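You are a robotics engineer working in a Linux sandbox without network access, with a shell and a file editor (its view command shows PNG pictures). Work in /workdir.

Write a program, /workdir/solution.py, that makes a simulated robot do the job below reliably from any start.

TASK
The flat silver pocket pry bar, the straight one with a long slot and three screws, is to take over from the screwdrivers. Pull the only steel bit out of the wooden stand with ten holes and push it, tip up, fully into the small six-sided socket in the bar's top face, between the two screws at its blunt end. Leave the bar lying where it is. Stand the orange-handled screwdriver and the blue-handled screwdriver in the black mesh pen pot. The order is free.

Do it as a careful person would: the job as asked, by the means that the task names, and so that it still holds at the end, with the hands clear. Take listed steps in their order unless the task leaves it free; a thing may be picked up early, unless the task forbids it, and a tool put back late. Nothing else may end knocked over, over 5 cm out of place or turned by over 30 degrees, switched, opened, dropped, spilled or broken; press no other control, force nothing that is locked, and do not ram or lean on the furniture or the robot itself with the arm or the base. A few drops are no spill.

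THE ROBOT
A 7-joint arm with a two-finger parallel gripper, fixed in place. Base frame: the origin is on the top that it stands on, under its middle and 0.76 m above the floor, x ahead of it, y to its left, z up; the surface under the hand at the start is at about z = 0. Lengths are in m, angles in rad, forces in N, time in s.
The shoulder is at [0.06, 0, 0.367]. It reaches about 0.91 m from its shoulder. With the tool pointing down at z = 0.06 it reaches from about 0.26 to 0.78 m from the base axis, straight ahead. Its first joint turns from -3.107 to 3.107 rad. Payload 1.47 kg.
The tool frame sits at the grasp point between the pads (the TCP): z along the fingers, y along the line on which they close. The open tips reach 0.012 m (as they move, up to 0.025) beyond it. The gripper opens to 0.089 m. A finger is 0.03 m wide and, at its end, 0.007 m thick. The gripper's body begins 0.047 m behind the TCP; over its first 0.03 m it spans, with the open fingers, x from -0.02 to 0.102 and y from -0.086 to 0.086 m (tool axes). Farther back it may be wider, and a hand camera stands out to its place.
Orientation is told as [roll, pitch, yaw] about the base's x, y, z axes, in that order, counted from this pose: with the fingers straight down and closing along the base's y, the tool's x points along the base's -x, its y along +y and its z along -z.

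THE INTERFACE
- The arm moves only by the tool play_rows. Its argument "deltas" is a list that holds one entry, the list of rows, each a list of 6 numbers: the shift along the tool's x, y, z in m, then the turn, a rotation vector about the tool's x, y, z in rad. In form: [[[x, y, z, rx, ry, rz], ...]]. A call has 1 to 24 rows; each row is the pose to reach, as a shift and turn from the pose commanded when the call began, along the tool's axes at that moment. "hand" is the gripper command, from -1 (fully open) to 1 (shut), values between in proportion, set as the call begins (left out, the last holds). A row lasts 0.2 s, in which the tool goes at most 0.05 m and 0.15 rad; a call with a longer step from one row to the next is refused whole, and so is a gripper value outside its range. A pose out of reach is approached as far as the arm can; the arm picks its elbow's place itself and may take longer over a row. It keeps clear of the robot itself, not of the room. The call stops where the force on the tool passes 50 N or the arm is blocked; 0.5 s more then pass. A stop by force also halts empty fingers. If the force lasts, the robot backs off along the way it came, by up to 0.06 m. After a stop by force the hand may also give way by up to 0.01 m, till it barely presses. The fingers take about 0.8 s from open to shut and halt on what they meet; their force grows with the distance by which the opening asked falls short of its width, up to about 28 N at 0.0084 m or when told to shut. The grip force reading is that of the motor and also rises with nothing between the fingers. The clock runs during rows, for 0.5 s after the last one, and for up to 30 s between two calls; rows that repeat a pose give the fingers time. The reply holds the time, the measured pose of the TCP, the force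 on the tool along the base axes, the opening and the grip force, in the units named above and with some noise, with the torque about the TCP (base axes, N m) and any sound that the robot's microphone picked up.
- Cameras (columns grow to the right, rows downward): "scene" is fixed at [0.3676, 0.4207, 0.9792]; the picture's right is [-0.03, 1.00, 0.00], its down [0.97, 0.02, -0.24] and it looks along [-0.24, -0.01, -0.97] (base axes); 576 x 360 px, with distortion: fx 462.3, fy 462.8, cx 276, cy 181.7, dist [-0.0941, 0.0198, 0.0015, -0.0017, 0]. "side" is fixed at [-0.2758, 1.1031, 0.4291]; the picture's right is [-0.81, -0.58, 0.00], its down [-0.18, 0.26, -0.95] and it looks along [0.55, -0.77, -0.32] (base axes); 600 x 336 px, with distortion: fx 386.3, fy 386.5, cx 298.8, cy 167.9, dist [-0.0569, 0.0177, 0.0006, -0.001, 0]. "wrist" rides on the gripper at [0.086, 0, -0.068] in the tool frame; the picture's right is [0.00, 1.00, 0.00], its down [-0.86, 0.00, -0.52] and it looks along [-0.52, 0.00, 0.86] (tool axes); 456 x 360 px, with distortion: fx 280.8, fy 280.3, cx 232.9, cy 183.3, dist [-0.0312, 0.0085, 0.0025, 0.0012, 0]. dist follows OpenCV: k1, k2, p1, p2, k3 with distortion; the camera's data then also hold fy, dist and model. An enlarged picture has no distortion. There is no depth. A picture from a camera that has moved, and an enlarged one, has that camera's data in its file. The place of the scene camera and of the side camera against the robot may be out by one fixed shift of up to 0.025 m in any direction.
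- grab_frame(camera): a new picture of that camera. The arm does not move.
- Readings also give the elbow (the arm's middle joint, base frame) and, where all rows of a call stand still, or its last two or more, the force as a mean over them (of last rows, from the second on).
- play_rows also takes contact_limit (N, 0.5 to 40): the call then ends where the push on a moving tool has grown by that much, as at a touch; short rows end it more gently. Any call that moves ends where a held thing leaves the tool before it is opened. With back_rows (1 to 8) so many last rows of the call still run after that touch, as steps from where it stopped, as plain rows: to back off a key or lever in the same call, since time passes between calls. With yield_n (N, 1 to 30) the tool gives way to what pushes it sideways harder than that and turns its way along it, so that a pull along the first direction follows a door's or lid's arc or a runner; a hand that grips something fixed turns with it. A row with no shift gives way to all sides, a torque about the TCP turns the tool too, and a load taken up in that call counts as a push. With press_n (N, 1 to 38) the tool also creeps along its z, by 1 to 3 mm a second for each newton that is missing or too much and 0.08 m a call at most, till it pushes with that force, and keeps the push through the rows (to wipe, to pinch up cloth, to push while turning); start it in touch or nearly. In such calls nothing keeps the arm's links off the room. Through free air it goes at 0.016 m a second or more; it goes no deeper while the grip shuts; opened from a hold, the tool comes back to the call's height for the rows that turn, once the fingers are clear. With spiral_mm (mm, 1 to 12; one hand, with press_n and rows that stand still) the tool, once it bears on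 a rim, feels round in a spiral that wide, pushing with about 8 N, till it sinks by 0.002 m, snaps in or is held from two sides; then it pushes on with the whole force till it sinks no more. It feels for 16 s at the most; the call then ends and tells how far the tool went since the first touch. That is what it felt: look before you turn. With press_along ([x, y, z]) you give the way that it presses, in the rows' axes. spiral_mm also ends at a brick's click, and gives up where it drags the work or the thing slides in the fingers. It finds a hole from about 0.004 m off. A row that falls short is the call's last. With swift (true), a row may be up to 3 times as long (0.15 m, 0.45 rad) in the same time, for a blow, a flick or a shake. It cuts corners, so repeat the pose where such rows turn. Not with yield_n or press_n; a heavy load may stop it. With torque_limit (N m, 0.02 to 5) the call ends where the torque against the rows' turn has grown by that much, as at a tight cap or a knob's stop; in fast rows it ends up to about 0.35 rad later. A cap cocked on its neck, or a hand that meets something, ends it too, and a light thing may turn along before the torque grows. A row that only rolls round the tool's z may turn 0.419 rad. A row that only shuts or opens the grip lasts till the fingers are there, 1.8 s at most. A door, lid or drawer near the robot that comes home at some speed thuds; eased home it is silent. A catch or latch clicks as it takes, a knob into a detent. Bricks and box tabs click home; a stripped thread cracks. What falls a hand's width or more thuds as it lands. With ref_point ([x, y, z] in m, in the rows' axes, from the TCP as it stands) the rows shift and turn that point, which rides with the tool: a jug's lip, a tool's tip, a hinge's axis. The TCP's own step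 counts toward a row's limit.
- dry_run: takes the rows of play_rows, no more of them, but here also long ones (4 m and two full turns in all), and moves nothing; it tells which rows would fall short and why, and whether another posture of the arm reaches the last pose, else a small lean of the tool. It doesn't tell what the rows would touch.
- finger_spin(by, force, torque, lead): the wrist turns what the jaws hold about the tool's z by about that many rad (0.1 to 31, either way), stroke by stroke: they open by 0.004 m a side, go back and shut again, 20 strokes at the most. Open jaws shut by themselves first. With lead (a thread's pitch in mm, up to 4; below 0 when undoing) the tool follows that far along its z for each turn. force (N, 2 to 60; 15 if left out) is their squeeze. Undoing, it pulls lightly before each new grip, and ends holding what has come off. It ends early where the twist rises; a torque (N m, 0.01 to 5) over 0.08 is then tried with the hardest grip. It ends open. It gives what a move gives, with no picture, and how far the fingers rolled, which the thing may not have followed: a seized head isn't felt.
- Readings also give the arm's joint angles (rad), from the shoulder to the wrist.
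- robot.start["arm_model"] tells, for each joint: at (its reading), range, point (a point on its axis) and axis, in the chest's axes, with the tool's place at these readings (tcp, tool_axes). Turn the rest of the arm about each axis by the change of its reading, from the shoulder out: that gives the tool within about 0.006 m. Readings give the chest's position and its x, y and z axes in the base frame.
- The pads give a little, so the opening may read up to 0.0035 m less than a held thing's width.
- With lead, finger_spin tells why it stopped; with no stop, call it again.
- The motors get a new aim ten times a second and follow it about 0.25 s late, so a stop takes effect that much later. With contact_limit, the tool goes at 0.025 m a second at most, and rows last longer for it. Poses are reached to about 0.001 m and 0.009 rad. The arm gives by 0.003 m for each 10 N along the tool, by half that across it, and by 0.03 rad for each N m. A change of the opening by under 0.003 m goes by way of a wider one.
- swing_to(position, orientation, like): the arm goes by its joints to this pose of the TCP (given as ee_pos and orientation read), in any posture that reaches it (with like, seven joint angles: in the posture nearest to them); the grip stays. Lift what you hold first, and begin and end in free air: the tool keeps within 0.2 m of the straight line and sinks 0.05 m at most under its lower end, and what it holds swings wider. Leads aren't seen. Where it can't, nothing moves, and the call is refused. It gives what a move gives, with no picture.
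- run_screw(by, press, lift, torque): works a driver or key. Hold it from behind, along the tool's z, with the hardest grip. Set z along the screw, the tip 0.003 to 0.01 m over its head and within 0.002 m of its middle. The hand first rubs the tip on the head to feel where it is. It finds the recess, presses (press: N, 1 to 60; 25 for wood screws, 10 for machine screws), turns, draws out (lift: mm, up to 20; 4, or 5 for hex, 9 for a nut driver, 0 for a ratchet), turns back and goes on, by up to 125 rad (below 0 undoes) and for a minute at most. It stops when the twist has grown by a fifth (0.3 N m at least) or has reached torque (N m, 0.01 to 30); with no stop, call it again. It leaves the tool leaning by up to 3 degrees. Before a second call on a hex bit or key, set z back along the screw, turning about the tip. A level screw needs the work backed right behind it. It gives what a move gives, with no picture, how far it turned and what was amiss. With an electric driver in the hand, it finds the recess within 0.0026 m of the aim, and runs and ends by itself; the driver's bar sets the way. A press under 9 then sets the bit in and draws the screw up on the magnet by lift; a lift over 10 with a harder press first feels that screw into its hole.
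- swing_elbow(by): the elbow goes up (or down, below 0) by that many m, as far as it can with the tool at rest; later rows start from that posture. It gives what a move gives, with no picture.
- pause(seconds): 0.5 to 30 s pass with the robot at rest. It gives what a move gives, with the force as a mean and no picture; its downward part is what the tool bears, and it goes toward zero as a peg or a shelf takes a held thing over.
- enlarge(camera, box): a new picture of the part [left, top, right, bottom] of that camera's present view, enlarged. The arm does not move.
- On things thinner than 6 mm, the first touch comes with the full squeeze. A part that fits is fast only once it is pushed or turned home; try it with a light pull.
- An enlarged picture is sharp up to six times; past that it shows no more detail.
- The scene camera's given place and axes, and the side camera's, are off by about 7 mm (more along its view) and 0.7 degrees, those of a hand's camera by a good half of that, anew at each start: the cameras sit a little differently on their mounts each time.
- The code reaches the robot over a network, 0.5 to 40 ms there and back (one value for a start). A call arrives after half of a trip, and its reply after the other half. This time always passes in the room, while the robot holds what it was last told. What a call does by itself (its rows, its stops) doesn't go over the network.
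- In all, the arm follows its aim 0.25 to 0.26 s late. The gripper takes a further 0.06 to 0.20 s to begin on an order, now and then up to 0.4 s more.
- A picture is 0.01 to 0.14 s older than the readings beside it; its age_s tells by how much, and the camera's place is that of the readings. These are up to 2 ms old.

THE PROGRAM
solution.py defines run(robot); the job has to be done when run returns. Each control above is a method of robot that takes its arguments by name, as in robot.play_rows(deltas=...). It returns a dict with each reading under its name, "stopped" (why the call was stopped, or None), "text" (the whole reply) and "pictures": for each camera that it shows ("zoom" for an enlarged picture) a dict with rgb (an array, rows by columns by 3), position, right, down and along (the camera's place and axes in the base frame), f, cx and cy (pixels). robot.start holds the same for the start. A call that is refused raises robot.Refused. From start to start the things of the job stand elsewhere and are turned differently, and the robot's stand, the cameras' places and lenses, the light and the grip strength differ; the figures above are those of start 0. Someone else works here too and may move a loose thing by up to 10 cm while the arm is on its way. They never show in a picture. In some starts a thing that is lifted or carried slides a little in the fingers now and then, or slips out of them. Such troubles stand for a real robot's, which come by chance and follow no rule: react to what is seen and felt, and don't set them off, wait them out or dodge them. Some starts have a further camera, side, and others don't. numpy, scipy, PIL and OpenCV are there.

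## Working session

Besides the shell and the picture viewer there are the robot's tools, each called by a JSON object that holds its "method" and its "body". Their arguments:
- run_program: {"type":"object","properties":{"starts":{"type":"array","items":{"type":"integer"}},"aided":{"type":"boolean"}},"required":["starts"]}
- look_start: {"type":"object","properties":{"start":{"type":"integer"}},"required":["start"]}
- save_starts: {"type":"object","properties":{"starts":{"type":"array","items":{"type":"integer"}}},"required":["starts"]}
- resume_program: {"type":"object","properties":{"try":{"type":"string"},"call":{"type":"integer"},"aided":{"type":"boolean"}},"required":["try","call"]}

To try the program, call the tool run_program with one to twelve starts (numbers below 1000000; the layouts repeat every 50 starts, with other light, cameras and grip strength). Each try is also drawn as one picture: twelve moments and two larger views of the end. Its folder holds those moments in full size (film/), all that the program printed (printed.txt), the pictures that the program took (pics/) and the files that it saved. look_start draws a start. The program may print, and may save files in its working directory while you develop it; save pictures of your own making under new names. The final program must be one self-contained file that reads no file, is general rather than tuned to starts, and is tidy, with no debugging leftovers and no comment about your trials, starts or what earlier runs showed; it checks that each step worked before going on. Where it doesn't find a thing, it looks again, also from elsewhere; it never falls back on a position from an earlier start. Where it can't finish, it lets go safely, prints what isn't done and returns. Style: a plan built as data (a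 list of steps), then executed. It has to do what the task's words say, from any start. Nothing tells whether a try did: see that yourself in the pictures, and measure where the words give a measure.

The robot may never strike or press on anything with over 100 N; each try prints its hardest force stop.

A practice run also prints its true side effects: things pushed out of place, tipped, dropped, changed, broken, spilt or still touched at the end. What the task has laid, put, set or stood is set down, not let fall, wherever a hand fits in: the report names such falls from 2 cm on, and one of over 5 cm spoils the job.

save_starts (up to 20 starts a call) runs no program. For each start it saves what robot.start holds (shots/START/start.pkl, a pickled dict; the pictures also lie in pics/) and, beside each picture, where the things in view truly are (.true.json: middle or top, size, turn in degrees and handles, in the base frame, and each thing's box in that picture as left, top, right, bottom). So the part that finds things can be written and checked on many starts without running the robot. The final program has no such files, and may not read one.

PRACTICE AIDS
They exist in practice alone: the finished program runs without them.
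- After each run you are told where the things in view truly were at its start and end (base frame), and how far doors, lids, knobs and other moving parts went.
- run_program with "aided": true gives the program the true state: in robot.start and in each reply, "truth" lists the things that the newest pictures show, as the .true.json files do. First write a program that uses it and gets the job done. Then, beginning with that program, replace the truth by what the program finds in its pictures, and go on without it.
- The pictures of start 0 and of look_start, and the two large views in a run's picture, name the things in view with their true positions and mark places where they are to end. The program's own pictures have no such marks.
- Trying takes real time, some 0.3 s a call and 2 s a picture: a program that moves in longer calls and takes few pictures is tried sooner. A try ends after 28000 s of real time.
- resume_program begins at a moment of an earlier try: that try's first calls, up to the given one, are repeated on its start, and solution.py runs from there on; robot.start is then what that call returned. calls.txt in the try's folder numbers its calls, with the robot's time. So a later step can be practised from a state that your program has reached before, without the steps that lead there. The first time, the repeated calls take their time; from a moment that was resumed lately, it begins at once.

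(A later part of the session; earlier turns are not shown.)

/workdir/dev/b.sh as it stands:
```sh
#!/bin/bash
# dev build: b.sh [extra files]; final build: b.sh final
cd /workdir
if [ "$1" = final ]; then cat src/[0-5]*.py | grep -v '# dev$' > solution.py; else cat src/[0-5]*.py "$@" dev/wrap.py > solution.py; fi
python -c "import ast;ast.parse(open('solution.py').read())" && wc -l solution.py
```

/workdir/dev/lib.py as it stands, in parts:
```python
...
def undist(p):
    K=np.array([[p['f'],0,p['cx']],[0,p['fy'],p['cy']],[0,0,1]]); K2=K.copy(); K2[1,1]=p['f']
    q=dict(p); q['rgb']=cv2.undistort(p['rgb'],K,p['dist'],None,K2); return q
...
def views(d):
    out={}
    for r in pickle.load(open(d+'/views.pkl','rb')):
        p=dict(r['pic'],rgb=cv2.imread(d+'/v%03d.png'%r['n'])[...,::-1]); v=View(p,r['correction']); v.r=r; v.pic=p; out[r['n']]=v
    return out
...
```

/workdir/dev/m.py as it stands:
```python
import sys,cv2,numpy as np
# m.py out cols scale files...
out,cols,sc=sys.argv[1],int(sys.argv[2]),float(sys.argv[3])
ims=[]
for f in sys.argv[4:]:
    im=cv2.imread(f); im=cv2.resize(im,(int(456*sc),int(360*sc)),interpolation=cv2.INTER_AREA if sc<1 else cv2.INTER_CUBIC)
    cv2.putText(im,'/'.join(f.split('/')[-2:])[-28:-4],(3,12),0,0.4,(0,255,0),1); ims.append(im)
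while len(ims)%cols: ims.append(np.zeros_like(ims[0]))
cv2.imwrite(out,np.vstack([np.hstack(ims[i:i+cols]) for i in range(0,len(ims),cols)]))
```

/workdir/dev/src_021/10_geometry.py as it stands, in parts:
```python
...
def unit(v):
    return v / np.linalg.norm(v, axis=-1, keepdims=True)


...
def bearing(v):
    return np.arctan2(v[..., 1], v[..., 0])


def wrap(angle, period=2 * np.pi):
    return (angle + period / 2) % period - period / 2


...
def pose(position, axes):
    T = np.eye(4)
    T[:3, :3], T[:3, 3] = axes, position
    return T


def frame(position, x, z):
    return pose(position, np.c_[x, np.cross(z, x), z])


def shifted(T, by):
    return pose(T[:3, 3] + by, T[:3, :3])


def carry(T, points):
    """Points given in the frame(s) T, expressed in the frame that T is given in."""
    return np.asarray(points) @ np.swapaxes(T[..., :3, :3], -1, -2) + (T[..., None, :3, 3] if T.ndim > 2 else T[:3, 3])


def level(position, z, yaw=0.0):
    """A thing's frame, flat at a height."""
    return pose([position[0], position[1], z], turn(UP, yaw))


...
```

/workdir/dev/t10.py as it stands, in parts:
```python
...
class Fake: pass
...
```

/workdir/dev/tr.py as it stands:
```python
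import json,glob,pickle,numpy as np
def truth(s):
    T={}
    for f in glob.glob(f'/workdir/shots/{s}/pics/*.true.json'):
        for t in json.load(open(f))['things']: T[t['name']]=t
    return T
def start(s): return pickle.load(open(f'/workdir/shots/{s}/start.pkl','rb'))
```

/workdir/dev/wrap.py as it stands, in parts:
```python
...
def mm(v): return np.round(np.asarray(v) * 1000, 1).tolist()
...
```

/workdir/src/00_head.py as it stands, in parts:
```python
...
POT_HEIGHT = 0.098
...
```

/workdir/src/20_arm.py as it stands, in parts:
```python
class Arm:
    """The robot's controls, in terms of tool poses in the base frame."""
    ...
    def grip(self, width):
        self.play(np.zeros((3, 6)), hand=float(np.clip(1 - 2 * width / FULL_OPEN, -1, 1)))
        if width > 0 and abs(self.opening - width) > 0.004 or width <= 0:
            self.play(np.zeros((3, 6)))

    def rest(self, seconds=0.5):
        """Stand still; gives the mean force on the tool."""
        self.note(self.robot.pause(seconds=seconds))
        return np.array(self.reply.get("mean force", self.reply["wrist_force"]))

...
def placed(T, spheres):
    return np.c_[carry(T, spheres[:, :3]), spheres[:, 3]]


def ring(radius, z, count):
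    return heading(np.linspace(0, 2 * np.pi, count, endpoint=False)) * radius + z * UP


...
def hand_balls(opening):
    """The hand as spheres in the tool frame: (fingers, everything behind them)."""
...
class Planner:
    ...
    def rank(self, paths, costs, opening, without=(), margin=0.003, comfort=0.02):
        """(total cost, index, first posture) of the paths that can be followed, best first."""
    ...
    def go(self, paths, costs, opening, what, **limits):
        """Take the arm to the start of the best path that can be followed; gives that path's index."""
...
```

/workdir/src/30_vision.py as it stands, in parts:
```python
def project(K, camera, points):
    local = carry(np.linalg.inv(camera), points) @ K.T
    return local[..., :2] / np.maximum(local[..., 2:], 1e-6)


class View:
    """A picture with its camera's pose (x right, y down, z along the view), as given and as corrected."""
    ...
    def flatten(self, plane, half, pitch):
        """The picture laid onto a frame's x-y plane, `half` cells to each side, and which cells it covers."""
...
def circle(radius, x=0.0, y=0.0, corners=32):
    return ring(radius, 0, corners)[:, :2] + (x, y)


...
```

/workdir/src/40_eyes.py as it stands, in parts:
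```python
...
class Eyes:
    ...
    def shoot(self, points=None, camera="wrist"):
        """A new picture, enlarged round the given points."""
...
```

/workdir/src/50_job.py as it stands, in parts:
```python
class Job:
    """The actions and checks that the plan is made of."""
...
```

```bash
cd /workdir; for s in 1 8 7 11; do echo == $s; grep -E "RES|SNAG|held bit|S pot" runs/022_start$s/log.txt | cut -c1-150 | head -44; done
```

```text
== 1
  26s #3 S pot scene 1 r=0.44 p=0.002 | 0.70 [394.2, 316.2, 98.0] 0.0 err [7.2, -2.8] | 0.23 [220.2, 315.3, 98.0] 0.0 err [-166.8, -3.7] | 0.19 [642.9
  29s #4 S pot scene 4 r=0.018 p=0.001 | 0.62 [394.8, 315.3, 98.0] 0.0 err [7.8, -3.7]
  91s #21 held bit 0.49 0.02 [0.1, -0.1, 9.1] [0.1, -0.1, 34.1] phase 1.1
  98s #22 held bit 0.69 0.78 [1.4, -0.3, 9.1] [1.2, -0.4, 34.1] phase -0.2
  98s #22 SNAG the bit has shifted in the fingers
 127s #26 held bit 0.62 0.02 [-0.6, -0.0, 9.9] [-0.6, -0.0, 34.9] phase -0.7
 134s #27 held bit 0.68 0.75 [-0.7, 0.1, 9.9] [-0.4, -0.1, 34.9] phase -1.5
 140s #27 RES touch [-1.8, -0.3, 0.4] cos 1.0
 144s #27 RES glide [2.4, -0.5, -1.1] [-0.  0.  0.] 1
 146s #27 RES glide [3.5, -0.0, -1.8] [ 0.1 -0.  -0. ] 2
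 149s #27 RES glide [3.5, -0.8, -3.1] [ 0.1 -0.  -0. ] 2
 151s #27 RES glide [6.0, -0.6, -6.5] [ 0.1 -0.  -0. ] 2
 152s #27 RES glide [7.3, -1.3, -6.9] [-0.  0.  0.] 12
 155s #27 RES glide [-1.2, 0.3, -6.6] [-0.  0.  0.] 1
 166s #30 RES seated 0.72 [-0.1, 0.0, 0.0] [0.003, 0.028]
 170s #31 S pot wrist 31 r=0.04 p=0.0015 | 0.58 [388.9, 321.3, 98.0] 0.0 err [1.9, 2.3]
 172s #32 S pot wrist 32 r=0.018 p=0.001 | 0.63 [388.4, 320.7, 98.0] 0.0 err [1.4, 1.7]
 190s #36 S pot wrist 36 r=0.018 p=0.001 | 0.10 [385.8, 318.1, 98.0] 0.0 err [-1.2, -0.9]
 193s #37 S pot wrist 37 r=0.04 p=0.0015 | 0.66 [385.0, 321.0, 98.0] 0.0 err [-2.0, 2.0]
 195s #38 S pot wrist 38 r=0.018 p=0.001 | 0.58 [385.8, 319.1, 98.0] 0.0 err [-1.2, 0.1]
 200s #39 S pot wrist 39 r=0.018 p=0.001 | 0.11 [386.1, 318.4, 98.0] 0.0 err [-0.9, -0.6]
 203s #40 S pot wrist 40 r=0.04 p=0.0015 | 0.66 [384.7, 320.6, 98.0] 0.0 err [-2.3, 1.6]
 205s #41 S pot wrist 41 r=0.018 p=0.001 | 0.57 [385.6, 319.4, 98.0] 0.0 err [-1.4, 0.4]
 209s #42 S pot wrist 42 r=0.018 p=0.001 | 0.11 [385.7, 318.4, 98.0] 0.0 err [-1.3, -0.6]
 212s #43 S pot wrist 43 r=0.04 p=0.0015 | 0.66 [384.4, 320.9, 98.0] 0.0 err [-2.6, 1.9]
 214s #44 S pot wrist 44 r=0.018 p=0.001 | 0.57 [385.5, 319.5, 98.0] 0.0 err [-1.5, 0.5]
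 214s #44 SNAG the pot is not to be seen clearly
 229s #45 S pot wrist 45 r=0.04 p=0.0015 | 0.56 [386.1, 320.2, 98.0] 0.0 err [-0.9, 1.2]
 231s #46 S pot wrist 46 r=0.018 p=0.001 | 0.66 [385.4, 319.2, 98.0] 0.0 err [-1.6, 0.2]
 248s #50 S pot wrist 50 r=0.018 p=0.001 | 0.11 [386.0, 317.9, 98.0] 0.0 err [-1.0, -1.1]
 251s #51 S pot wrist 51 r=0.04 p=0.0015 | 0.69 [384.9, 320.5, 98.0] 0.0 err [-2.1, 1.5]
 253s #52 S pot wrist 52 r=0.018 p=0.001 | 0.58 [385.7, 319.3, 98.0] 0.0 err [-1.3, 0.3]
 258s #53 S pot wrist 53 r=0.018 p=0.001 | 0.11 [385.9, 318.3, 98.0] 0.0 err [-1.1, -0.7]
 262s #54 S pot wrist 54 r=0.04 p=0.0015 | 0.64 [385.0, 321.4, 98.0] 0.0 err [-2.0, 2.4]
 263s #55 S pot wrist 55 r=0.018 p=0.001 | 0.54 [385.6, 319.9, 98.0] 0.0 err [-1.4, 0.9]
 268s #56 S pot wrist 56 r=0.018 p=0.001 | 0.11 [386.4, 317.9, 98.0] 0.0 err [-0.6, -1.1]
 272s #57 S pot wrist 57 r=0.04 p=0.0015 | 0.70 [384.7, 320.8, 98.0] 0.0 err [-2.3, 1.8]
 274s #58 S pot wrist 58 r=0.018 p=0.001 | 0.58 [385.4, 319.6, 98.0] 0.0 err [-1.6, 0.6]
 274s #58 SNAG the pot is not to be seen clearly
 287s #59 S pot wrist 59 r=0.04 p=0.0015 | 0.66 [386.3, 319.5, 98.0] 0.0 err [-0.7, 0.5]
 289s #60 S pot wrist 60 r=0.018 p=0.001 | 0.70 [386.1, 319.3, 98.0] 0.0 err [-0.9, 0.3]
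 298s #63 SNAG the way is not free
 304s #64 S pot wrist 64 r=0.04 p=0.0015 | 0.58 [388.1, 321.2, 98.0] 0.0 err [0.1, 1.2]
 306s #65 S pot wrist 65 r=0.018 p=0.001 | 0.70 [388.7, 321.1, 98.0] 0.0 err [0.7, 1.1]
== 8
  26s #3 S pot scene 1 r=0.44 p=0.002 | 0.37 [236.8, 243.8, 98.0] 0.0 err [-7.2, -12.2] | 0.33 [219.4, 274.6, 98.0] 0.0 err [-24.6, 18.6] | 0.23 [240.
  28s #4 S pot scene 4 r=0.018 p=0.001 | 0.54 [234.6, 244.1, 98.0] 0.0 err [-9.4, -11.9]
  91s #21 held bit 0.64 0.02 [-1.0, -0.2, 9.3] [-1.0, -0.2, 34.3] phase 1.0
  98s #22 held bit 0.62 0.83 [-0.4, -0.1, 9.3] [-0.3, -0.2, 34.3] phase 0.2
 104s #22 RES touch [-4.5, -0.2, 0.8] cos 1.0
 108s #22 RES glide [-0.1, -0.1, -0.9] [-0.  0.  0.] 1
 111s #22 RES glide [1.1, 0.7, -2.1] [ 0.1 -0.  -0. ] 2
 113s #22 RES glide [1.6, -0.4, -3.4] [ 0.1 -0.  -0. ] 2
 116s #22 RES glide [2.9, -0.6, -6.5] [ 0.1 -0.  -0. ] 2
 118s #22 RES glide [3.5, -0.8, -6.5] [-0.  0.  0.] 12
 122s #22 RES glide [0.5, 0.1, -6.8] [-0.  0.  0.] 1
 135s #25 RES seated 0.74 [-0.2, 0.0, 0.0] [0.003, 0.028]
 138s #26 S pot wrist 26 r=0.04 p=0.0015 | 0.61 [245.6, 256.2, 98.0] 0.0 err [1.6, 0.2]
 140s #27 S pot wrist 27 r=0.018 p=0.001 | 0.64 [245.6, 256.1, 98.0] 0.0 err [1.6, 0.1]
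 157s #31 S pot wrist 31 r=0.018 p=0.001 | 0.10 [242.5, 257.4, 98.0] 0.0 err [-1.5, 1.4]
 161s #32 S pot wrist 32 r=0.04 p=0.0015 | 0.65 [244.7, 258.6, 98.0] 0.0 err [0.7, 2.6]
 163s #33 S pot wrist 33 r=0.018 p=0.001 | 0.58 [243.8, 257.8, 98.0] 0.0 err [-0.2, 1.8]
 168s #34 S pot wrist 34 r=0.018 p=0.001 | 0.10 [243.9, 258.7, 98.0] 0.0 err [-0.1, 2.7]
 172s #35 S pot wrist 35 r=0.04 p=0.0015 | 0.67 [244.9, 258.8, 98.0] 0.0 err [0.9, 2.8]
 174s #36 S pot wrist 36 r=0.018 p=0.001 | 0.62 [243.8, 258.0, 98.0] 0.0 err [-0.2, 2.0]
 179s #37 S pot wrist 37 r=0.018 p=0.001 | 0.10 [243.8, 259.0, 98.0] 0.0 err [-0.2, 3.0]
 183s #38 S pot wrist 38 r=0.04 p=0.0015 | 0.65 [244.9, 258.6, 98.0] 0.0 err [0.9, 2.6]
 185s #39 S pot wrist 39 r=0.018 p=0.001 | 0.60 [243.3, 257.7, 98.0] 0.0 err [-0.7, 1.7]
 185s #39 SNAG the pot is not to be seen clearly
 203s #41 S pot wrist 40 r=0.04 p=0.0015 | 0.70 [244.8, 255.9, 98.0] 0.0 err [0.8, -0.1]
 205s #42 S pot wrist 42 r=0.018 p=0.001 | 0.64 [245.4, 256.0, 98.0] 0.0 err [1.4, -0.0]
 219s #45 SNAG the orange slipped out of the fingers
 224s #46 S pot wrist 46 r=0.04 p=0.0015 | 0.61 [245.3, 256.6, 98.0] 0.0 err [1.3, 0.6]
 226s #47 S pot wrist 47 r=0.018 p=0.001 | 0.65 [245.3, 256.3, 98.0] 0.0 err [1.3, 0.3]
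 267s #54 S pot wrist 54 r=0.018 p=0.001 | 0.10 [242.5, 257.3, 98.0] 0.0 err [-1.5, 1.3]
 271s #55 S pot wrist 55 r=0.04 p=0.0015 | 0.61 [244.5, 259.1, 98.0] 0.0 err [0.5, 3.1]
 273s #56 S pot wrist 56 r=0.018 p=0.001 | 0.61 [243.2, 258.1, 98.0] 0.0 err [-0.8, 2.1]
 277s #57 S pot wrist 57 r=0.018 p=0.001 | 0.10 [243.6, 258.6, 98.0] 0.0 err [-0.4, 2.6]
 281s #58 S pot wrist 58 r=0.04 p=0.0015 | 0.65 [244.9, 259.1, 98.0] 0.0 err [0.9, 3.1]
 283s #59 S pot wrist 59 r=0.018 p=0.001 | 0.61 [243.4, 258.2, 98.0] 0.0 err [-0.6, 2.2]
 287s #60 S pot wrist 60 r=0.018 p=0.001 | 0.10 [242.3, 257.5, 98.0] 0.0 err [-1.7, 1.5]
 291s #61 S pot wrist 61 r=0.04 p=0.0015 | 0.62 [244.7, 258.9, 98.0] 0.0 err [0.7, 2.9]
 293s #62 S pot wrist 62 r=0.018 p=0.001 | 0.61 [243.5, 258.0, 98.0] 0.0 err [-0.5, 2.0]
 293s #62 SNAG the pot is not to be seen clearly
 310s #64 S pot wrist 63 r=0.04 p=0.0015 | 0.66 [245.2, 256.4, 98.0] 0.0 err [1.2, 0.4]
 312s #65 S pot wrist 65 r=0.018 p=0.001 | 0.69 [245.2, 256.1, 98.0] 0.0 err [1.2, 0.1]
 324s #68 SNAG the blue slipped out of the fingers
 393s #86 RES seated 0.26 [2.8, -0.0, -0.0] [0.003, 0.028]
== 7
  26s #3 S pot scene 1 r=0.44 p=0.002 | 0.49 [240.8, 304.7, 98.0] 0.0 err [-1.2, -7.3] | 0.23 [-178.8, 36.1, 98.0] 0.0 err [-420.8, -275.9] | 0.22 [21
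  28s #4 S pot scene 4 r=0.018 p=0.001 | 0.50 [240.7, 304.9, 98.0] 0.0 err [-1.3, -7.1]
  97s #23 held bit 0.46 0.02 [-0.4, 0.1, 9.7] [-0.4, 0.1, 34.7] phase -2.1
  99s #23 SNAG the upright bit slipped out of the fingers
 112s #28 SNAG the bit is not to be seen
 118s #29 S pot wrist 29 r=0.04 p=0.0015 | 0.73 [242.4, 312.3, 98.0] 0.0 err [0.4, 0.3]
 120s #30 S pot wrist 30 r=0.018 p=0.001 | 0.65 [243.0, 311.9, 98.0] 0.0 err [1.0, -0.1]
 140s #34 S pot wrist 34 r=0.018 p=0.001 | 0.11 [240.0, 313.1, 98.0] 0.0 err [-2.0, 1.1]
 144s #35 S pot wrist 35 r=0.04 p=0.0015 | 0.56 [241.0, 314.6, 98.0] 0.0 err [-1.0, 2.6]
 146s #36 S pot wrist 36 r=0.018 p=0.001 | 0.56 [241.9, 313.9, 98.0] 0.0 err [-0.1, 1.9]
 151s #37 S pot wrist 37 r=0.018 p=0.001 | 0.12 [244.0, 310.7, 98.0] 0.0 err [2.0, -1.3]
 155s #38 S pot wrist 38 r=0.04 p=0.0015 | 0.57 [241.4, 313.8, 98.0] 0.0 err [-0.6, 1.8]
 157s #39 S pot wrist 39 r=0.018 p=0.001 | 0.55 [241.2, 313.6, 98.0] 0.0 err [-0.8, 1.6]
 162s #40 S pot wrist 40 r=0.018 p=0.001 | 0.11 [240.5, 313.2, 98.0] 0.0 err [-1.5, 1.2]
 166s #41 S pot wrist 41 r=0.04 p=0.0015 | 0.53 [241.0, 314.3, 98.0] 0.0 err [-1.0, 2.3]
 168s #42 S pot wrist 42 r=0.018 p=0.001 | 0.56 [241.5, 313.7, 98.0] 0.0 err [-0.5, 1.7]
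 168s #42 SNAG the pot is not to be seen clearly
 186s #44 S pot wrist 43 r=0.04 p=0.0015 | 0.62 [243.2, 311.9, 98.0] 0.0 err [1.2, -0.1]
 187s #45 S pot wrist 45 r=0.018 p=0.001 | 0.64 [243.0, 312.2, 98.0] 0.0 err [1.0, 0.2]
 205s #49 S pot wrist 49 r=0.018 p=0.001 | 0.11 [240.3, 313.6, 98.0] 0.0 err [-1.7, 1.6]
 209s #50 S pot wrist 50 r=0.04 p=0.0015 | 0.55 [241.7, 314.1, 98.0] 0.0 err [-0.3, 2.1]
 210s #51 S pot wrist 51 r=0.018 p=0.001 | 0.55 [242.1, 313.6, 98.0] 0.0 err [0.1, 1.6]
 216s #52 S pot wrist 52 r=0.018 p=0.001 | 0.11 [240.2, 313.4, 98.0] 0.0 err [-1.8, 1.4]
 220s #53 S pot wrist 53 r=0.04 p=0.0015 | 0.56 [239.1, 316.4, 98.0] 0.0 err [-2.9, 4.4]
 222s #54 S pot wrist 54 r=0.018 p=0.001 | 0.58 [241.9, 313.5, 98.0] 0.0 err [-0.1, 1.5]
 227s #55 S pot wrist 55 r=0.018 p=0.001 | 0.11 [240.4, 313.8, 98.0] 0.0 err [-1.6, 1.8]
 231s #56 S pot wrist 56 r=0.04 p=0.0015 | 0.55 [241.5, 313.8, 98.0] 0.0 err [-0.5, 1.8]
 233s #57 S pot wrist 57 r=0.018 p=0.001 | 0.57 [242.0, 313.7, 98.0] 0.0 err [0.0, 1.7]
 233s #57 SNAG the pot is not to be seen clearly
 248s #58 S pot wrist 58 r=0.04 p=0.0015 | 0.59 [242.8, 311.9, 98.0] 0.0 err [0.8, -0.1]
 249s #59 S pot wrist 59 r=0.018 p=0.001 | 0.65 [241.8, 312.8, 98.0] 0.0 err [-0.2, 0.8]
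 267s #63 S pot wrist 63 r=0.018 p=0.001 | 0.11 [241.8, 314.1, 98.0] 0.0 err [-0.2, 2.1]
 271s #64 S pot wrist 64 r=0.04 p=0.0015 | 0.58 [241.7, 314.3, 98.0] 0.0 err [-0.3, 2.3]
 273s #65 S pot wrist 65 r=0.018 p=0.001 | 0.56 [241.9, 313.6, 98.0] 0.0 err [-0.1, 1.6]
 279s #66 S pot wrist 66 r=0.018 p=0.001 | 0.11 [240.3, 313.3, 98.0] 0.0 err [-1.7, 1.3]
 282s #67 S pot wrist 67 r=0.04 p=0.0015 | 0.57 [240.8, 314.3, 98.0] 0.0 err [-1.2, 2.3]
 284s #68 S pot wrist 68 r=0.018 p=0.001 | 0.57 [241.6, 313.5, 98.0] 0.0 err [-0.4, 1.5]
 288s #69 S pot wrist 69 r=0.018 p=0.001 | 0.11 [240.4, 313.6, 98.0] 0.0 err [-1.6, 1.6]
 293s #70 S pot wrist 70 r=0.04 p=0.0015 | 0.55 [239.0, 316.3, 98.0] 0.0 err [-3.0, 4.3]
 295s #71 S pot wrist 71 r=0.018 p=0.001 | 0.55 [241.7, 313.5, 98.0] 0.0 err [-0.3, 1.5]
 295s #71 SNAG the pot is not to be seen clearly
 312s #73 S pot wrist 72 r=0.04 p=0.0015 | 0.69 [243.0, 312.0, 98.0] 0.0 err [1.0, -0.0]
 314s #74 S pot wrist 74 r=0.018 p=0.001 | 0.65 [243.2, 312.0, 98.0] 0.0 err [1.2, -0.0]
 325s #77 SNAG the fingers did not get the blue
== 11
  26s #3 S pot scene 1 r=0.44 p=0.002 | 0.52 [162.0, 296.9, 98.0] 0.0 err [17.0, -13.1] | 0.25 [151.6, 956.7, 98.0] 0.0 err [6.6, 646.7] | 0.25 [30.1,
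  29s #4 S pot scene 4 r=0.018 p=0.001 | 0.65 [159.2, 296.8, 98.0] 0.0 err [14.2, -13.2]
  88s #21 held bit 0.47 0.02 [-0.4, 0.5, 10.2] [-0.4, 0.5, 35.2] phase -3.3
  92s #21 SNAG a swing was stopped: the held thing left the tool; the commanded pose is now the measured one
 104s #26 SNAG the bit is not to be seen
 109s #27 S pot wrist 27 r=0.04 p=0.0015 | 0.58 [144.5, 310.8, 98.0] 0.0 err [-0.5, 0.8]
 111s #28 S pot wrist 28 r=0.018 p=0.001 | 0.65 [145.0, 311.5, 98.0] 0.0 err [-0.0, 1.5]
 152s #35 S pot wrist 35 r=0.018 p=0.001 | 0.10 [145.2, 309.1, 98.0] 0.0 err [0.2, -0.9]
 156s #36 S pot wrist 36 r=0.04 p=0.0015 | 0.56 [147.9, 308.3, 98.0] 0.0 err [2.9, -1.7]
 158s #37 S pot wrist 37 r=0.018 p=0.001 | 0.58 [146.1, 308.1, 98.0] 0.0 err [1.1, -1.9]
 163s #38 S pot wrist 38 r=0.018 p=0.001 | 0.10 [145.5, 309.1, 98.0] 0.0 err [0.5, -0.9]
 168s #39 S pot wrist 39 r=0.04 p=0.0015 | 0.53 [149.3, 309.0, 98.0] 0.0 err [4.3, -1.0]
 169s #40 S pot wrist 40 r=0.018 p=0.001 | 0.59 [147.7, 308.7, 98.0] 0.0 err [2.7, -1.3]
 175s #41 S pot wrist 41 r=0.018 p=0.001 | 0.10 [141.4, 306.2, 98.0] 0.0 err [-3.6, -3.8]
 179s #42 S pot wrist 42 r=0.04 p=0.0015 | 0.60 [148.1, 308.4, 98.0] 0.0 err [3.1, -1.6]
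 181s #43 S pot wrist 43 r=0.018 p=0.001 | 0.58 [147.3, 308.2, 98.0] 0.0 err [2.3, -1.8]
 181s #43 SNAG the pot is not to be seen clearly
 197s #44 S pot wrist 44 r=0.04 p=0.0015 | 0.61 [146.9, 310.7, 98.0] 0.0 err [1.9, 0.7]
 198s #45 S pot wrist 45 r=0.018 p=0.001 | 0.64 [146.8, 311.5, 98.0] 0.0 err [1.8, 1.5]
 217s #49 S pot wrist 49 r=0.018 p=0.001 | 0.10 [145.1, 308.7, 98.0] 0.0 err [0.1, -1.3]
 222s #50 S pot wrist 50 r=0.04 p=0.0015 | 0.57 [148.3, 308.5, 98.0] 0.0 err [3.3, -1.5]
 223s #51 S pot wrist 51 r=0.018 p=0.001 | 0.60 [147.1, 308.5, 98.0] 0.0 err [2.1, -1.5]
 229s #52 S pot wrist 52 r=0.018 p=0.001 | 0.10 [144.8, 308.7, 98.0] 0.0 err [-0.2, -1.3]
 233s #53 S pot wrist 53 r=0.04 p=0.0015 | 0.57 [147.3, 307.8, 98.0] 0.0 err [2.3, -2.2]
 235s #54 S pot wrist 54 r=0.018 p=0.001 | 0.58 [147.2, 308.7, 98.0] 0.0 err [2.2, -1.3]
 241s #55 S pot wrist 55 r=0.018 p=0.001 | 0.10 [145.4, 308.7, 98.0] 0.0 err [0.4, -1.3]
 245s #56 S pot wrist 56 r=0.04 p=0.0015 | 0.60 [148.6, 308.6, 98.0] 0.0 err [3.6, -1.4]
 247s #57 S pot wrist 57 r=0.018 p=0.001 | 0.59 [147.5, 308.7, 98.0] 0.0 err [2.5, -1.3]
 247s #57 SNAG the pot is not to be seen clearly
 263s #58 S pot wrist 58 r=0.04 p=0.0015 | 0.59 [146.7, 310.0, 98.0] 0.0 err [1.7, -0.0]
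 265s #59 S pot wrist 59 r=0.018 p=0.001 | 0.59 [146.9, 311.6, 98.0] 0.0 err [1.9, 1.6]
 305s #66 SNAG a swing was stopped: the held thing left the tool; the commanded pose is now the measured one
 310s #67 S pot wrist 67 r=0.04 p=0.0015 | 0.58 [146.4, 309.9, 98.0] 0.0 err [1.4, -0.1]
 312s #68 S pot wrist 68 r=0.018 p=0.001 | 0.61 [146.6, 311.1, 98.0] 0.0 err [1.6, 1.1]
 338s #74 S pot wrist 74 r=0.018 p=0.001 | 0.10 [145.3, 309.0, 98.0] 0.0 err [0.3, -1.0]
 342s #75 S pot wrist 75 r=0.04 p=0.0015 | 0.53 [149.2, 310.0, 98.0] 0.0 err [4.2, 0.0]
 344s #76 S pot wrist 76 r=0.018 p=0.001 | 0.57 [148.1, 309.5, 98.0] 0.0 err [3.1, -0.5]
 349s #77 S pot wrist 77 r=0.018 p=0.001 | 0.10 [144.9, 308.9, 98.0] 0.0 err [-0.1, -1.1]
 353s #78 S pot wrist 78 r=0.04 p=0.0015 | 0.59 [147.8, 308.3, 98.0] 0.0 err [2.8, -1.7]
 355s #79 S pot wrist 79 r=0.018 p=0.001 | 0.57 [146.8, 308.2, 98.0] 0.0 err [1.8, -1.8]
 360s #80 S pot wrist 80 r=0.018 p=0.001 | 0.10 [145.8, 309.1, 98.0] 0.0 err [0.8, -0.9]
 364s #81 S pot wrist 81 r=0.04 p=0.0015 | 0.65 [147.4, 308.0, 98.0] 0.0 err [2.4, -2.0]
 366s #82 S pot wrist 82 r=0.018 p=0.001 | 0.56 [146.1, 308.2, 98.0] 0.0 err [1.1, -1.8]
 366s #82 SNAG the pot is not to be seen clearly
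```

```bash
cd /workdir; R=runs/022_start; python dev/m.py dev/v.png 4 0.8 ${R}1/v03[56].png ${R}11/v035.png ${R}1/v063.png ${R}7/v077.png ${R}8/v045.png ${R}8/v02[5].png ${R}8/v086.png; grep -B9 "SNAG the way is not free\|SNAG the blue slipped" ${R}1/log.txt | cut -c1-170; grep -B6 "slipped" ${R}8/log.txt | cut -c1-170; grep -B6 "did not get" ${R}7/log.txt | cut -c1-170
```

```text
 290s #60    pause {} t=291.0 [490.1, 468.7, 188.5] w=53.9 F [0.01, -0.29, 0.01] 
 291s #61 S blue wrist 61 r=0.04 p=0.0015 | 0.70 [455.7, 479.7, 11.5] 78.1 err [-0.3, -1.3]
 293s #62 S blue wrist 62 r=0.018 p=0.001 | 0.59 [454.7, 480.1, 11.5] 78.9 err [-1.3, -0.9]
 294s #62    play_rows {'hand': 0.05617977528089879} t=293.1 [490.1, 468.7, 188.5] w=41.8 F [0.0, -0.08, 0.17] 
 295s #62    swing_to {} t=294.6 [492.4, 436.7, 103.5] w=41.8 F [0.8, -0.5, 0.0] 
 295s #62    swing_to {} t=296.1 [437.8, 393.7, 84.4] w=41.8 F [-0.9, -1.0, 0.7] 
 296s #62    pause {} t=297.1 [437.8, 394.2, 84.2] w=41.8 F [-0.15, -0.02, 0.09] 
 297s #63 S Hblue wrist 63 r=0.006 p=0.0007 | 0.78 [455.8, 481.2, 11.5] 78.9
 298s #63    play_rows {'contact_limit': 4.0} t=299.8 [440.2, 411.4, 50.6] w=41.8 F [-0.9, 1.3, 1.6] stopped in row 6: the force on the tool changed by as much as was ask
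 298s #63 SNAG the way is not free
--
 329s #70 S blue wrist 70 r=0.018 p=0.001 | 0.64 [434.0, 505.7, 11.5] 121.2 err [-0.0, -1.3]
 330s #70    play_rows {'hand': 0.05617977528089879} t=341.9 [416.1, 475.2, 188.2] w=42.4 F [-0.09, -0.15, 0.19] 
 330s #70    swing_to {} t=344.6 [479.0, 431.4, 84.1] w=42.4 F [0.0, -0.5, 0.5] 
 331s #70    pause {} t=345.6 [479.3, 431.3, 84.4] w=42.4 F [-0.26, 0.16, 0.17] 
 333s #71 S Hblue wrist 71 r=0.006 p=0.0007 | 0.79 [433.6, 507.8, 11.5] 120.4
 334s #71    play_rows {'contact_limit': 4.0} t=348.8 [464.9, 453.7, 29.9] w=42.4 F [0.7, 0.5, -0.2] 
 334s #71    play_rows {'hand': 1.0} t=350.3 [464.7, 453.7, 30.5] w=26.0 F [0.0, 0.12, 0.33] 
 335s #71    play_rows {} t=351.4 [464.7, 453.7, 30.5] w=26.0 F [-0.11, -0.02, 0.51] 
 336s #71    play_rows {} t=354.0 [464.2, 453.2, 73.8] w=0.0 F [0.8, -0.7, -0.8] stopped in row 9: the held thing left the tool; the commanded pose is now the measured on
 336s #71 SNAG the blue slipped out of the fingers
 213s #44    pause {} t=207.1 [162.5, 646.4, 81.9] w=41.9 F [0.18, -0.24, -0.04] 
 215s #45 S Horange wrist 45 r=0.006 p=0.0007 | 0.79 [244.2, 599.0, 11.5] -30.7
 216s #45    play_rows {'contact_limit': 4.0} t=210.3 [191.7, 634.0, 30.1] w=41.9 F [-0.1, 0.0, -0.7] 
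 217s #45    play_rows {'hand': 1.0} t=211.9 [191.2, 633.8, 30.1] w=26.4 F [0.2, -0.02, 0.2] 
 217s #45    play_rows {} t=213.0 [191.2, 633.8, 30.1] w=26.4 F [0.32, -0.08, 0.54] 
 219s #45    play_rows {} t=215.8 [190.6, 633.3, 74.9] w=0.1 F [-0.2, -0.1, -0.2] stopped in row 10: the held thing left the tool; the commanded pose is now the measured 
 219s #45 SNAG the orange slipped out of the fingers
--
 319s #67    pause {} t=345.0 [218.9, 508.3, 81.8] w=42.6 F [0.06, 0.01, -0.02] 
 320s #68 S Hblue wrist 68 r=0.006 p=0.0007 | 0.78 [264.2, 427.3, 11.5] -60.9
 321s #68    play_rows {'contact_limit': 4.0} t=348.2 [235.2, 482.4, 30.8] w=42.6 F [0.8, 0.2, 0.8] 
 322s #68    play_rows {'hand': 1.0} t=349.7 [235.0, 482.3, 30.6] w=26.0 F [0.02, 0.08, 0.17] 
 323s #68    play_rows {} t=350.9 [235.0, 482.3, 30.6] w=26.0 F [0.05, 0.05, 0.04] 
 324s #68    play_rows {} t=353.6 [235.6, 482.0, 74.8] w=0.0 F [0.6, 0.3, 0.3] stopped in row 9: the held thing left the tool; the commanded pose is now the measured one
 324s #68 SNAG the blue slipped out of the fingers
 321s #76    swing_to {} t=304.7 [-17.7, 610.8, 82.5] w=42.2 F [0.1, -0.1, -0.8] 
 321s #76    pause {} t=305.8 [-18.0, 611.0, 81.4] w=41.7 F [0.18, 0.17, -0.28] 
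 323s #77 S Hblue wrist 77 r=0.006 p=0.0007 | 0.79 [62.9, 659.5, 11.5] 30.5
 324s #77    play_rows {'contact_limit': 4.0} t=309.0 [9.9, 627.7, 30.7] w=41.7 F [0.0, 0.0, 0.3] 
 324s #77    play_rows {'hand': 1.0} t=310.5 [9.0, 628.0, 30.6] w=0.0 F [-0.2, -0.05, 0.05] 
 325s #77    play_rows {} t=311.6 [9.0, 628.0, 30.6] w=0.0 F [-0.31, 0.05, -0.09] 
 325s #77 SNAG the fingers did not get the blue
```

View /workdir/dev/v.png

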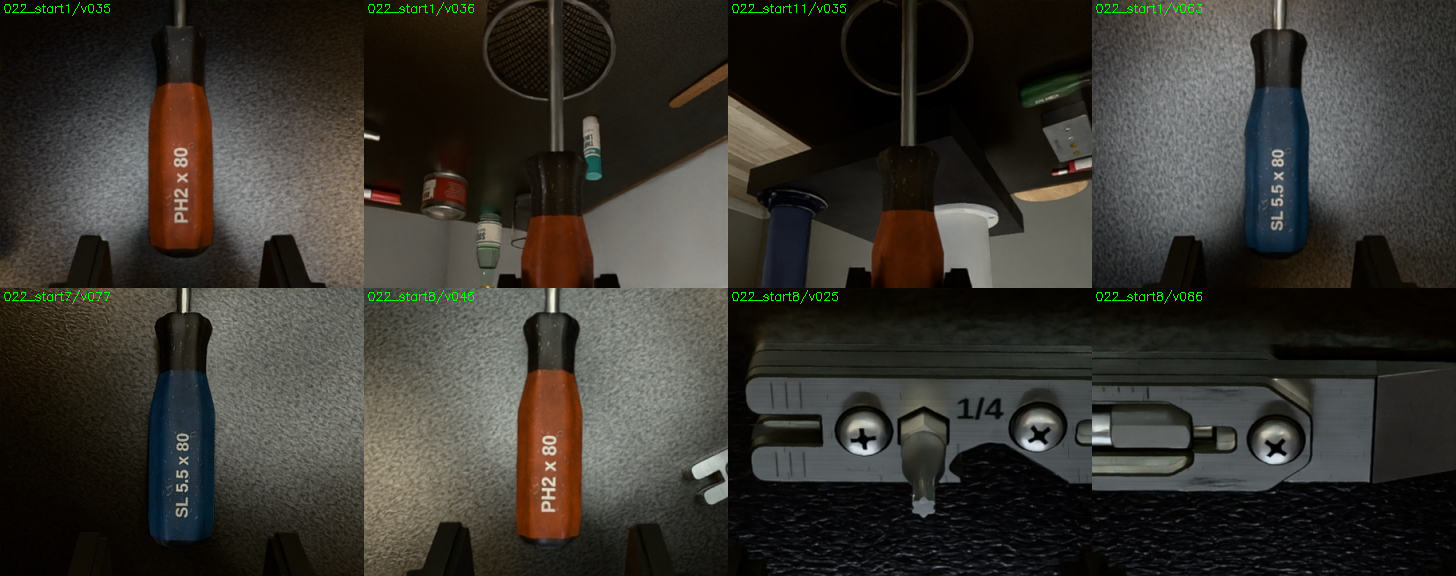

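```bash
cd /workdir; R=runs/022_start; for s in 1 7 8 11; do echo == $s; grep -A5 "S Horange\|S Hblue\|S SHAFT" ${R}$s/log.txt | grep -v "contact_limit\|^--" | awk '/S H|S SH/{printf "\n%s %s: ",$2,$4} /w=/{match($0,/\[[^]]*\] w=[0-9.]*/); s=substr($0,RSTART,RLENGTH); split(s,a,","); printf "%s | ",a[3]}'; echo; done; grep -n "S bar" ${R}8/log.txt | tail -4 | cut -c1-140; grep -B3 -A3 "left the tool" ${R}11/log.txt | cut -c1-140 | tail -8; head -c 1500 ${R}7/calls.txt | tail -c 600
```

```text
== 1

#35 Horange:  30.5] w=26.2 |  30.5] w=26.2 |  75.1] w=26.2 |  270.6] w=26.2 | 
#49 Horange:  30.5] w=26.0 |  30.5] w=26.0 |  76.1] w=26.0 |  270.8] w=25.5 | 
#63 Hblue:  50.6] w=41.8 |  50.6] w=53.8 |  77.4] w=53.8 | 
#68 Hblue:  26.8] w=25.5 |  26.8] w=25.5 |  71.0] w=25.5 |  72.1] w=25.5 | 
#71 Hblue:  30.5] w=26.0 |  30.5] w=26.0 |  73.8] w=0.0 | 
== 7

#33 Horange:  31.1] w=26.3 |  31.1] w=26.3 |  74.9] w=26.3 |  165.3] w=25.4 | 
#48 Horange:  31.0] w=25.9 |  31.0] w=25.9 |  75.3] w=25.9 |  271.3] w=25.6 | 
#62 Hblue:  30.9] w=26.0 |  30.9] w=26.0 |  75.8] w=26.0 |  130.3] w=26.0 | 
#77 Hblue:  30.6] w=0.0 |  30.6] w=0.0 |  30.6] w=0.0 | 
== 8

#30 Horange:  31.4] w=26.3 |  31.4] w=26.3 |  76.4] w=26.3 |  271.0] w=26.3 | 
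#45 Horange:  30.1] w=26.4 |  30.1] w=26.4 |  74.9] w=0.1 | 
#50 Hblue:  27.6] w=26.1 |  27.6] w=26.1 |  71.8] w=26.1 |  72.8] w=26.1 | 
#53 Hblue:  30.4] w=25.9 |  30.4] w=25.9 |  75.3] w=25.9 |  271.0] w=25.9 | 
#68 Hblue:  30.6] w=26.0 |  30.6] w=26.0 |  74.8] w=0.0 | 
== 11

#31 SHAFT:  28.7] w=5.1 |  28.7] w=5.1 |  74.6] w=5.1 |  74.0] w=5.1 | 
#34 Horange:  30.4] w=26.1 |  30.4] w=26.1 |  75.7] w=26.1 |  165.3] w=26.1 | 
#48 Horange:  30.6] w=26.1 |  30.6] w=26.1 |  75.5] w=26.1 |  270.2] w=26.1 | 
#63 Hblue:  30.0] w=25.9 |  30.0] w=25.9 |  73.8] w=25.9 |  74.9] w=25.9 | 
#66 Hblue:  30.5] w=25.9 |  30.5] w=25.9 |  74.6] w=25.9 |  149.5] w=0.0 | 
#73 Hblue:  30.5] w=26.2 |  30.5] w=26.2 |  75.4] w=26.2 |  155.2] w=26.2 | 
319: 384s #83 S bar scene 83 r=0.018 p=0.001 | 0.51 [149.6, 505.5, 9.5] -93.2 err [-7.4, 4.5]
322: 388s #84 S bar wrist 84 r=0.04 p=0.0015 | 0.52 [157.0, 501.2, 9.5] 86.7 err [-0.0, 0.2]
323: 390s #85 S bar wrist 85 r=0.018 p=0.001 | 0.55 [156.3, 490.0, 9.5] 86.9 err [-0.7, -11.0]
324: 390s #85 S bar wrist 85 r=0.018 p=0.001 | 0.55 [157.1, 504.7, 9.5] -93.1 err [0.1, 3.7]
 301s #66    play_rows {'hand': 1.0} t=321.8 [275.1, 615.4, 30.5] w=25.9 F [0.05, 0.03, -0.11] 
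 301s #66    play_rows {} t=322.9 [275.1, 615.3, 30.5] w=25.9 F [-0.16, 0.12, 0.0] 
 303s #66    play_rows {} t=325.4 [275.2, 615.0, 74.6] w=25.9 F [-0.5, 0.4, -0.7] 
 305s #66    swing_to {} t=328.5 [189.1, 522.4, 149.5] w=0.0 F [0.4, 0.0, -0.6] the held thing left the tool; the commanded pose is now the 
 305s #66 SNAG a swing was stopped: the held thing left the tool; the commanded pose is now the measured one
 306s #66    pause {} t=329.5 [189.1, 522.4, 149.2] w=0.0 F [-0.16, 0.03, -0.13] 
 306s #66    play_rows {'hand': 0.7303370786516854} t=331.0 [189.1, 522.4, 149.2] w=12.3 F [-0.06, 0.27, 0.12] 
 307s #66    play_rows {} t=332.3 [202.5, 523.5, 176.2] w=12.3 F [0.6, -0.5, -0.3] 
.4 s pause
52 67.7 s play_rows
53 69.0 s play_rows
54 70.1 s play_rows
55 71.1 s swing_to
56 72.1 s pause
57 72.1 s enlarge
58 72.3 s enlarge
59 72.5 s enlarge
60 73.8 s pause
61 73.8 s enlarge
62 74.8 s pause
63 74.8 s enlarge
64 75.9 s pause
65 77.2 s play_rows
66 78.5 s play_rows
67 79.8 s play_rows
68 81.7 s swing_to
69 82.7 s pause
70 82.7 s enlarge
71 82.9 s enlarge
72 84.4 s swing_to
73 86.4 s swing_to
74 87.5 s pause
75 87.5 s enlarge
76 87.7 s enlarge
77 90.4 s play_rows
78 92.5 s swing_to
79 94.5 s swing_to
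80 94.5 s dry_run
81 95.5 s pause
82 95.5 s enlarge
83 98.8 s play_rows
84 10
```

```bash
cd /workdir/dev; cat > t13.py <<'E'
from t10 import *
V=views('../runs/022_start1'); T=V[63].r['tool']; T=shifted(T,np.array([0.4402,0.4114,0.0506])-T[:3,3])
pot=level([0.387,0.319],POT_HEIGHT); rim=carry(np.linalg.inv(T),carry(pot,ring(0.04,0,72)))
f,b=hand_balls(0.042); d=cdist(rim,b[:,:3])-b[:,3]; i,j=np.unravel_index(d.argmin(),d.shape); print('gap',mm(d.min()),'rim point in tool',mm(rim[i]),'ball',mm(b[j]))
ims=[]
for s in range(35):
    S=start(s); r=Fake(); r.start=S; arm=Arm(r)
    for cam in ('side','scene'):
        if cam not in S['pictures']: continue
        v=View(undist(S['pictures'][cam])); B=placed(arm.pose,np.vstack(hand_balls(0.089)))
        uv=project(v.K,v.camera,B[:,:3]); dist=carry(np.linalg.inv(v.camera),B[:,:3])[:,2]
        if (uv.min(0)<-5).any() or (uv.max(0)>v.size+5).any() or cam=='scene': continue
        k=4; im=cv2.resize(np.clip(v.rgb[...,::-1]/255,0,1)**0.6*255,None,fx=k,fy=k,interpolation=cv2.INTER_CUBIC).clip(0,255).astype(np.uint8)
        for p,z,bb in zip(uv,dist,B): cv2.circle(im,(int(p[0]*k+2),int(p[1]*k+2)),int(bb[3]/z*v.K[0,0]*k),(0,255,0),1)
        c=(uv.min(0)+uv.max(0))/2*k; h=int(0.2/dist.mean()*v.K[0,0]*k)
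        im=cv2.resize(cv2.getRectSubPix(im,(2*h,2*h),tuple(map(float,c))),(450,450),interpolation=cv2.INTER_AREA)
        cv2.putText(im,'%d %.2f %.0f'%(s,dist.mean(),np.degrees(wrap(bearing(v.camera[:3,3]-arm.pose[:3,3])-bearing(arm.pose[:3,0])))),(3,14),0,0.5,(0,255,255),1); ims.append((dist.mean(),im))
ims=[i for _,i in sorted(ims,key=lambda a:a[0])][:8]; print(len(ims))
while len(ims)%4: ims.append(ims[0]*0)
cv2.imwrite('v.png',np.vstack([np.hstack(ims[i:i+4]) for i in range(0,len(ims),4)]))
E
python t13.py; grep -n "S bar" ../runs/022_start8/log.txt | tail -12 | cut -c1-120 | head -8
```

```text
gap 7.1 rim point in tool [-32.6, -28.3, -70.4] ball [0.0, -25.0, -75.0, 26.0]
4
311: 367s #79 S bar wrist 79 r=0.018 p=0.001 | 0.30 [-122.2, 454.6, 9.5] -88.8 err [-279.2, -46.4]
312: 368s #79 S bar wrist 79 r=0.018 p=0.001 | 0.24 [-121.2, 439.7, 9.5] 96.6 err [-278.2, -61.3]
313: 370s #80 S bar wrist 80 r=0.018 p=0.001 | 0.26 [220.0, 652.5, 9.5] -36.3 err [63.0, 151.5]
314: 370s #80 S bar wrist 80 r=0.018 p=0.001 | 0.22 [232.2, 643.4, 9.5] 143.6 err [75.2, 142.4]
315: 372s #81 S bar wrist 81 r=0.018 p=0.001 | 0.18 [-173.1, 519.3, 9.5] 159.3 err [-330.1, 18.3]
316: 373s #81 S bar wrist 81 r=0.018 p=0.001 | 0.14 [-174.3, 518.0, 9.5] -18.4 err [-331.3, 17.0]
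317: 380s #82 S bar scene 82 r=0.44 p=0.002 | 0.44 [149.2, 488.9, 9.5] 85.7 err [-7.8, -12.1] | 0.42 [514.1, 368.2, 9.5]
318: 383s #83 S bar scene 83 r=0.018 p=0.001 | 0.65 [148.7, 490.5, 9.5] 86.8 err [-8.3, -10.5]
```

View /workdir/dev/v.png

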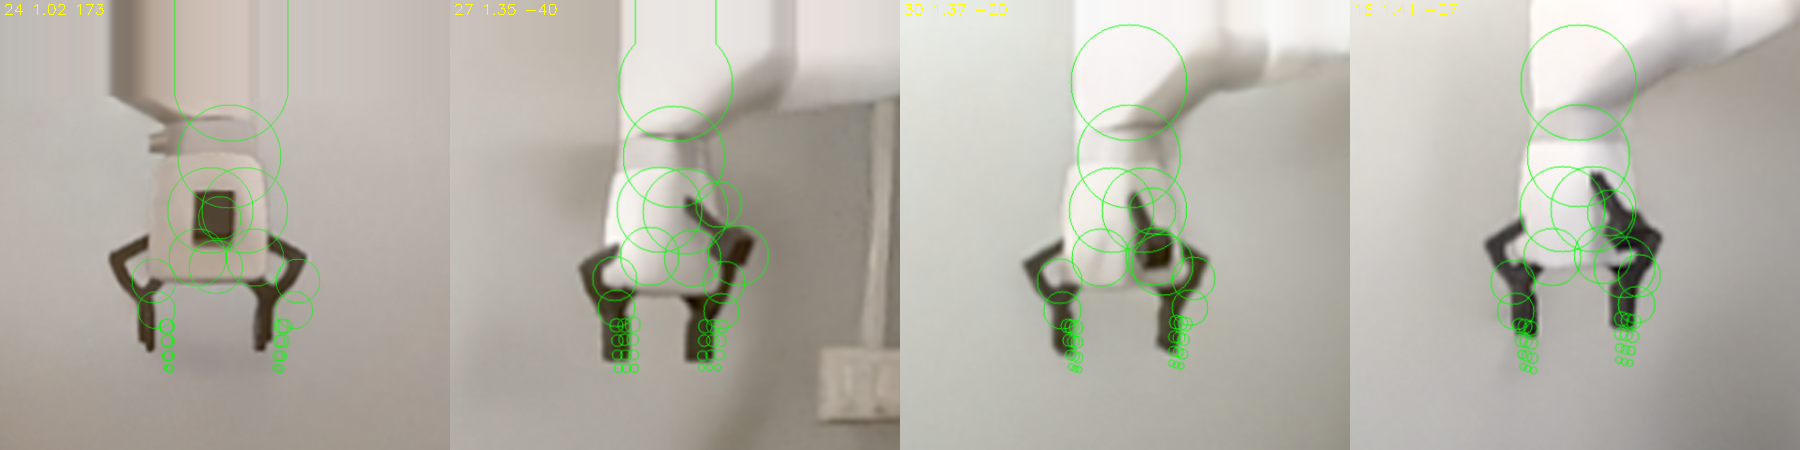

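```bash
cd /workdir; cat > dev/ex14.py <<'E'


def run(robot):
    J = Job(robot); arm = J.arm
    cam = J.eyes.lenses["scene"].given
    p = cam[:3, 3] + cam[:3, 2] * 0.62
    for z in ([1, 0, 0], [0, 1, 0], [0, -1, 0], [0.7, 0.7, 0]):
        z = np.array(z, float); z = unit(z - (z @ cam[:3, 2]) * cam[:3, 2])
        Ts = [frame(p + 0.13 * z, x, z) for x in (-cam[:3, 2], np.cross(z, cam[:3, 2]))]
        if all(J.planner.rank([[T]], [0], 0.089) for T in Ts): break
    for T in Ts:
        J.planner.go([[T]], [0], 0.089, "x")
        for w in (0.042, 0.006):
            arm.grip(w); arm.rest()
            J.eyes.shoot(carry(arm.pose, [(0, 0, 0.05), (0, 0, -0.3), (0.12, 0.12, -0.1), (-0.12, -0.12, -0.1)]), "scene")
E
dev/b.sh dev/ex14.py
```

```text
1298 solution.py
```

{"method": "run_program", "body": {"starts": [2], "aided": true}}

```text
start 2: the program ran to its end; ended at 19 s after 15 calls; force stops 0; side effects: none; picture: runs/023_start2/film.png
truly, at the start (base frame, m): pry bar side socket top [0.193, 0.653, 0.003], turned -92.0 degrees; cross screwdriver middle [0.138, 0.713, 0.011], turned -90.0 degrees; pen pot middle [0.275, 0.525, 0.049], turned -37.0 degrees; flat screwdriver middle [0.286, 0.749, 0.011], turned 81.0 degrees; bit stand middle [0.07, 0.45, 0.01], turned -90.0 degrees
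truly, at the end (base frame, m): pry bar side socket top [0.193, 0.653, 0.003], turned -92.0 degrees; cross screwdriver middle [0.138, 0.713, 0.011], turned -90.0 degrees; pen pot middle [0.275, 0.525, 0.049], turned -37.0 degrees; flat screwdriver middle [0.286, 0.749, 0.011], turned 81.0 degrees; pry bar cover plate middle [0.192, 0.612, 0.008], turned -92.0 degrees; tip-end screw middle [0.189, 0.551, 0.007], turned -92.0 degrees; notch screw middle [0.193, 0.636, 0.007], turned -92.0 degrees; cross bit middle [0.19, 0.576, 0.006], turned -92.0 degrees; flat bit middle [0.192, 0.611, 0.006], turned -92.0 degrees; pocket pry bar middle [0.191, 0.6, 0.004], turned -92.0 degrees; socket-end screw middle [0.193, 0.661, 0.007], turned -92.0 degrees
real 13s, 4 pictures
```

```bash
cd /workdir/dev; cat > t14.py <<'E'
from lib import *
ims=[]
for n,v in views(sorted(glob.glob('../runs/023*'))[0]).items():
    T=v.r['tool']; front=n<=2; pitch=0.0007; half=300
    P=T@frame([0,0,-0.13],[0,0,1],[-1,0,0] if front else [0,1,0])
    if P[:3,2]@v.camera[:3,2]<0: P=P@pose([0,0,0],np.diag([1,-1,-1.]))
    sh=[float(a)/1000 for a in sys.argv[1:3]] or [0,0]
    im=(np.clip(v.flatten(shifted(P,[sh[0],sh[1],0]),half,pitch)[0][...,::-1]/255,0,1)**0.8*255).astype(np.uint8).copy()
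    L=np.linalg.inv(P)@T; f=lambda p: tuple(int(round(a)) for a in carry(L,p)[:2]/pitch+half)
    for b in np.vstack(hand_balls(0.042 if n%2 else 0.006)): cv2.circle(im,f(b[:3]),int(b[3]/pitch),(0,255,0),1)
    for z in np.arange(0,-0.33,-0.05):
        for y in (-0.1,-0.05,0,0.05,0.1): cv2.circle(im,f(np.array([0,y,z] if front else [y,0,z])),2,(0,0,255),-1)
    ims.append(im[100:500])
cv2.imwrite('v.png',np.vstack([np.hstack(ims[:2]),np.hstack(ims[2:])]))
E
python t14.py
```

```text
(no output)
```

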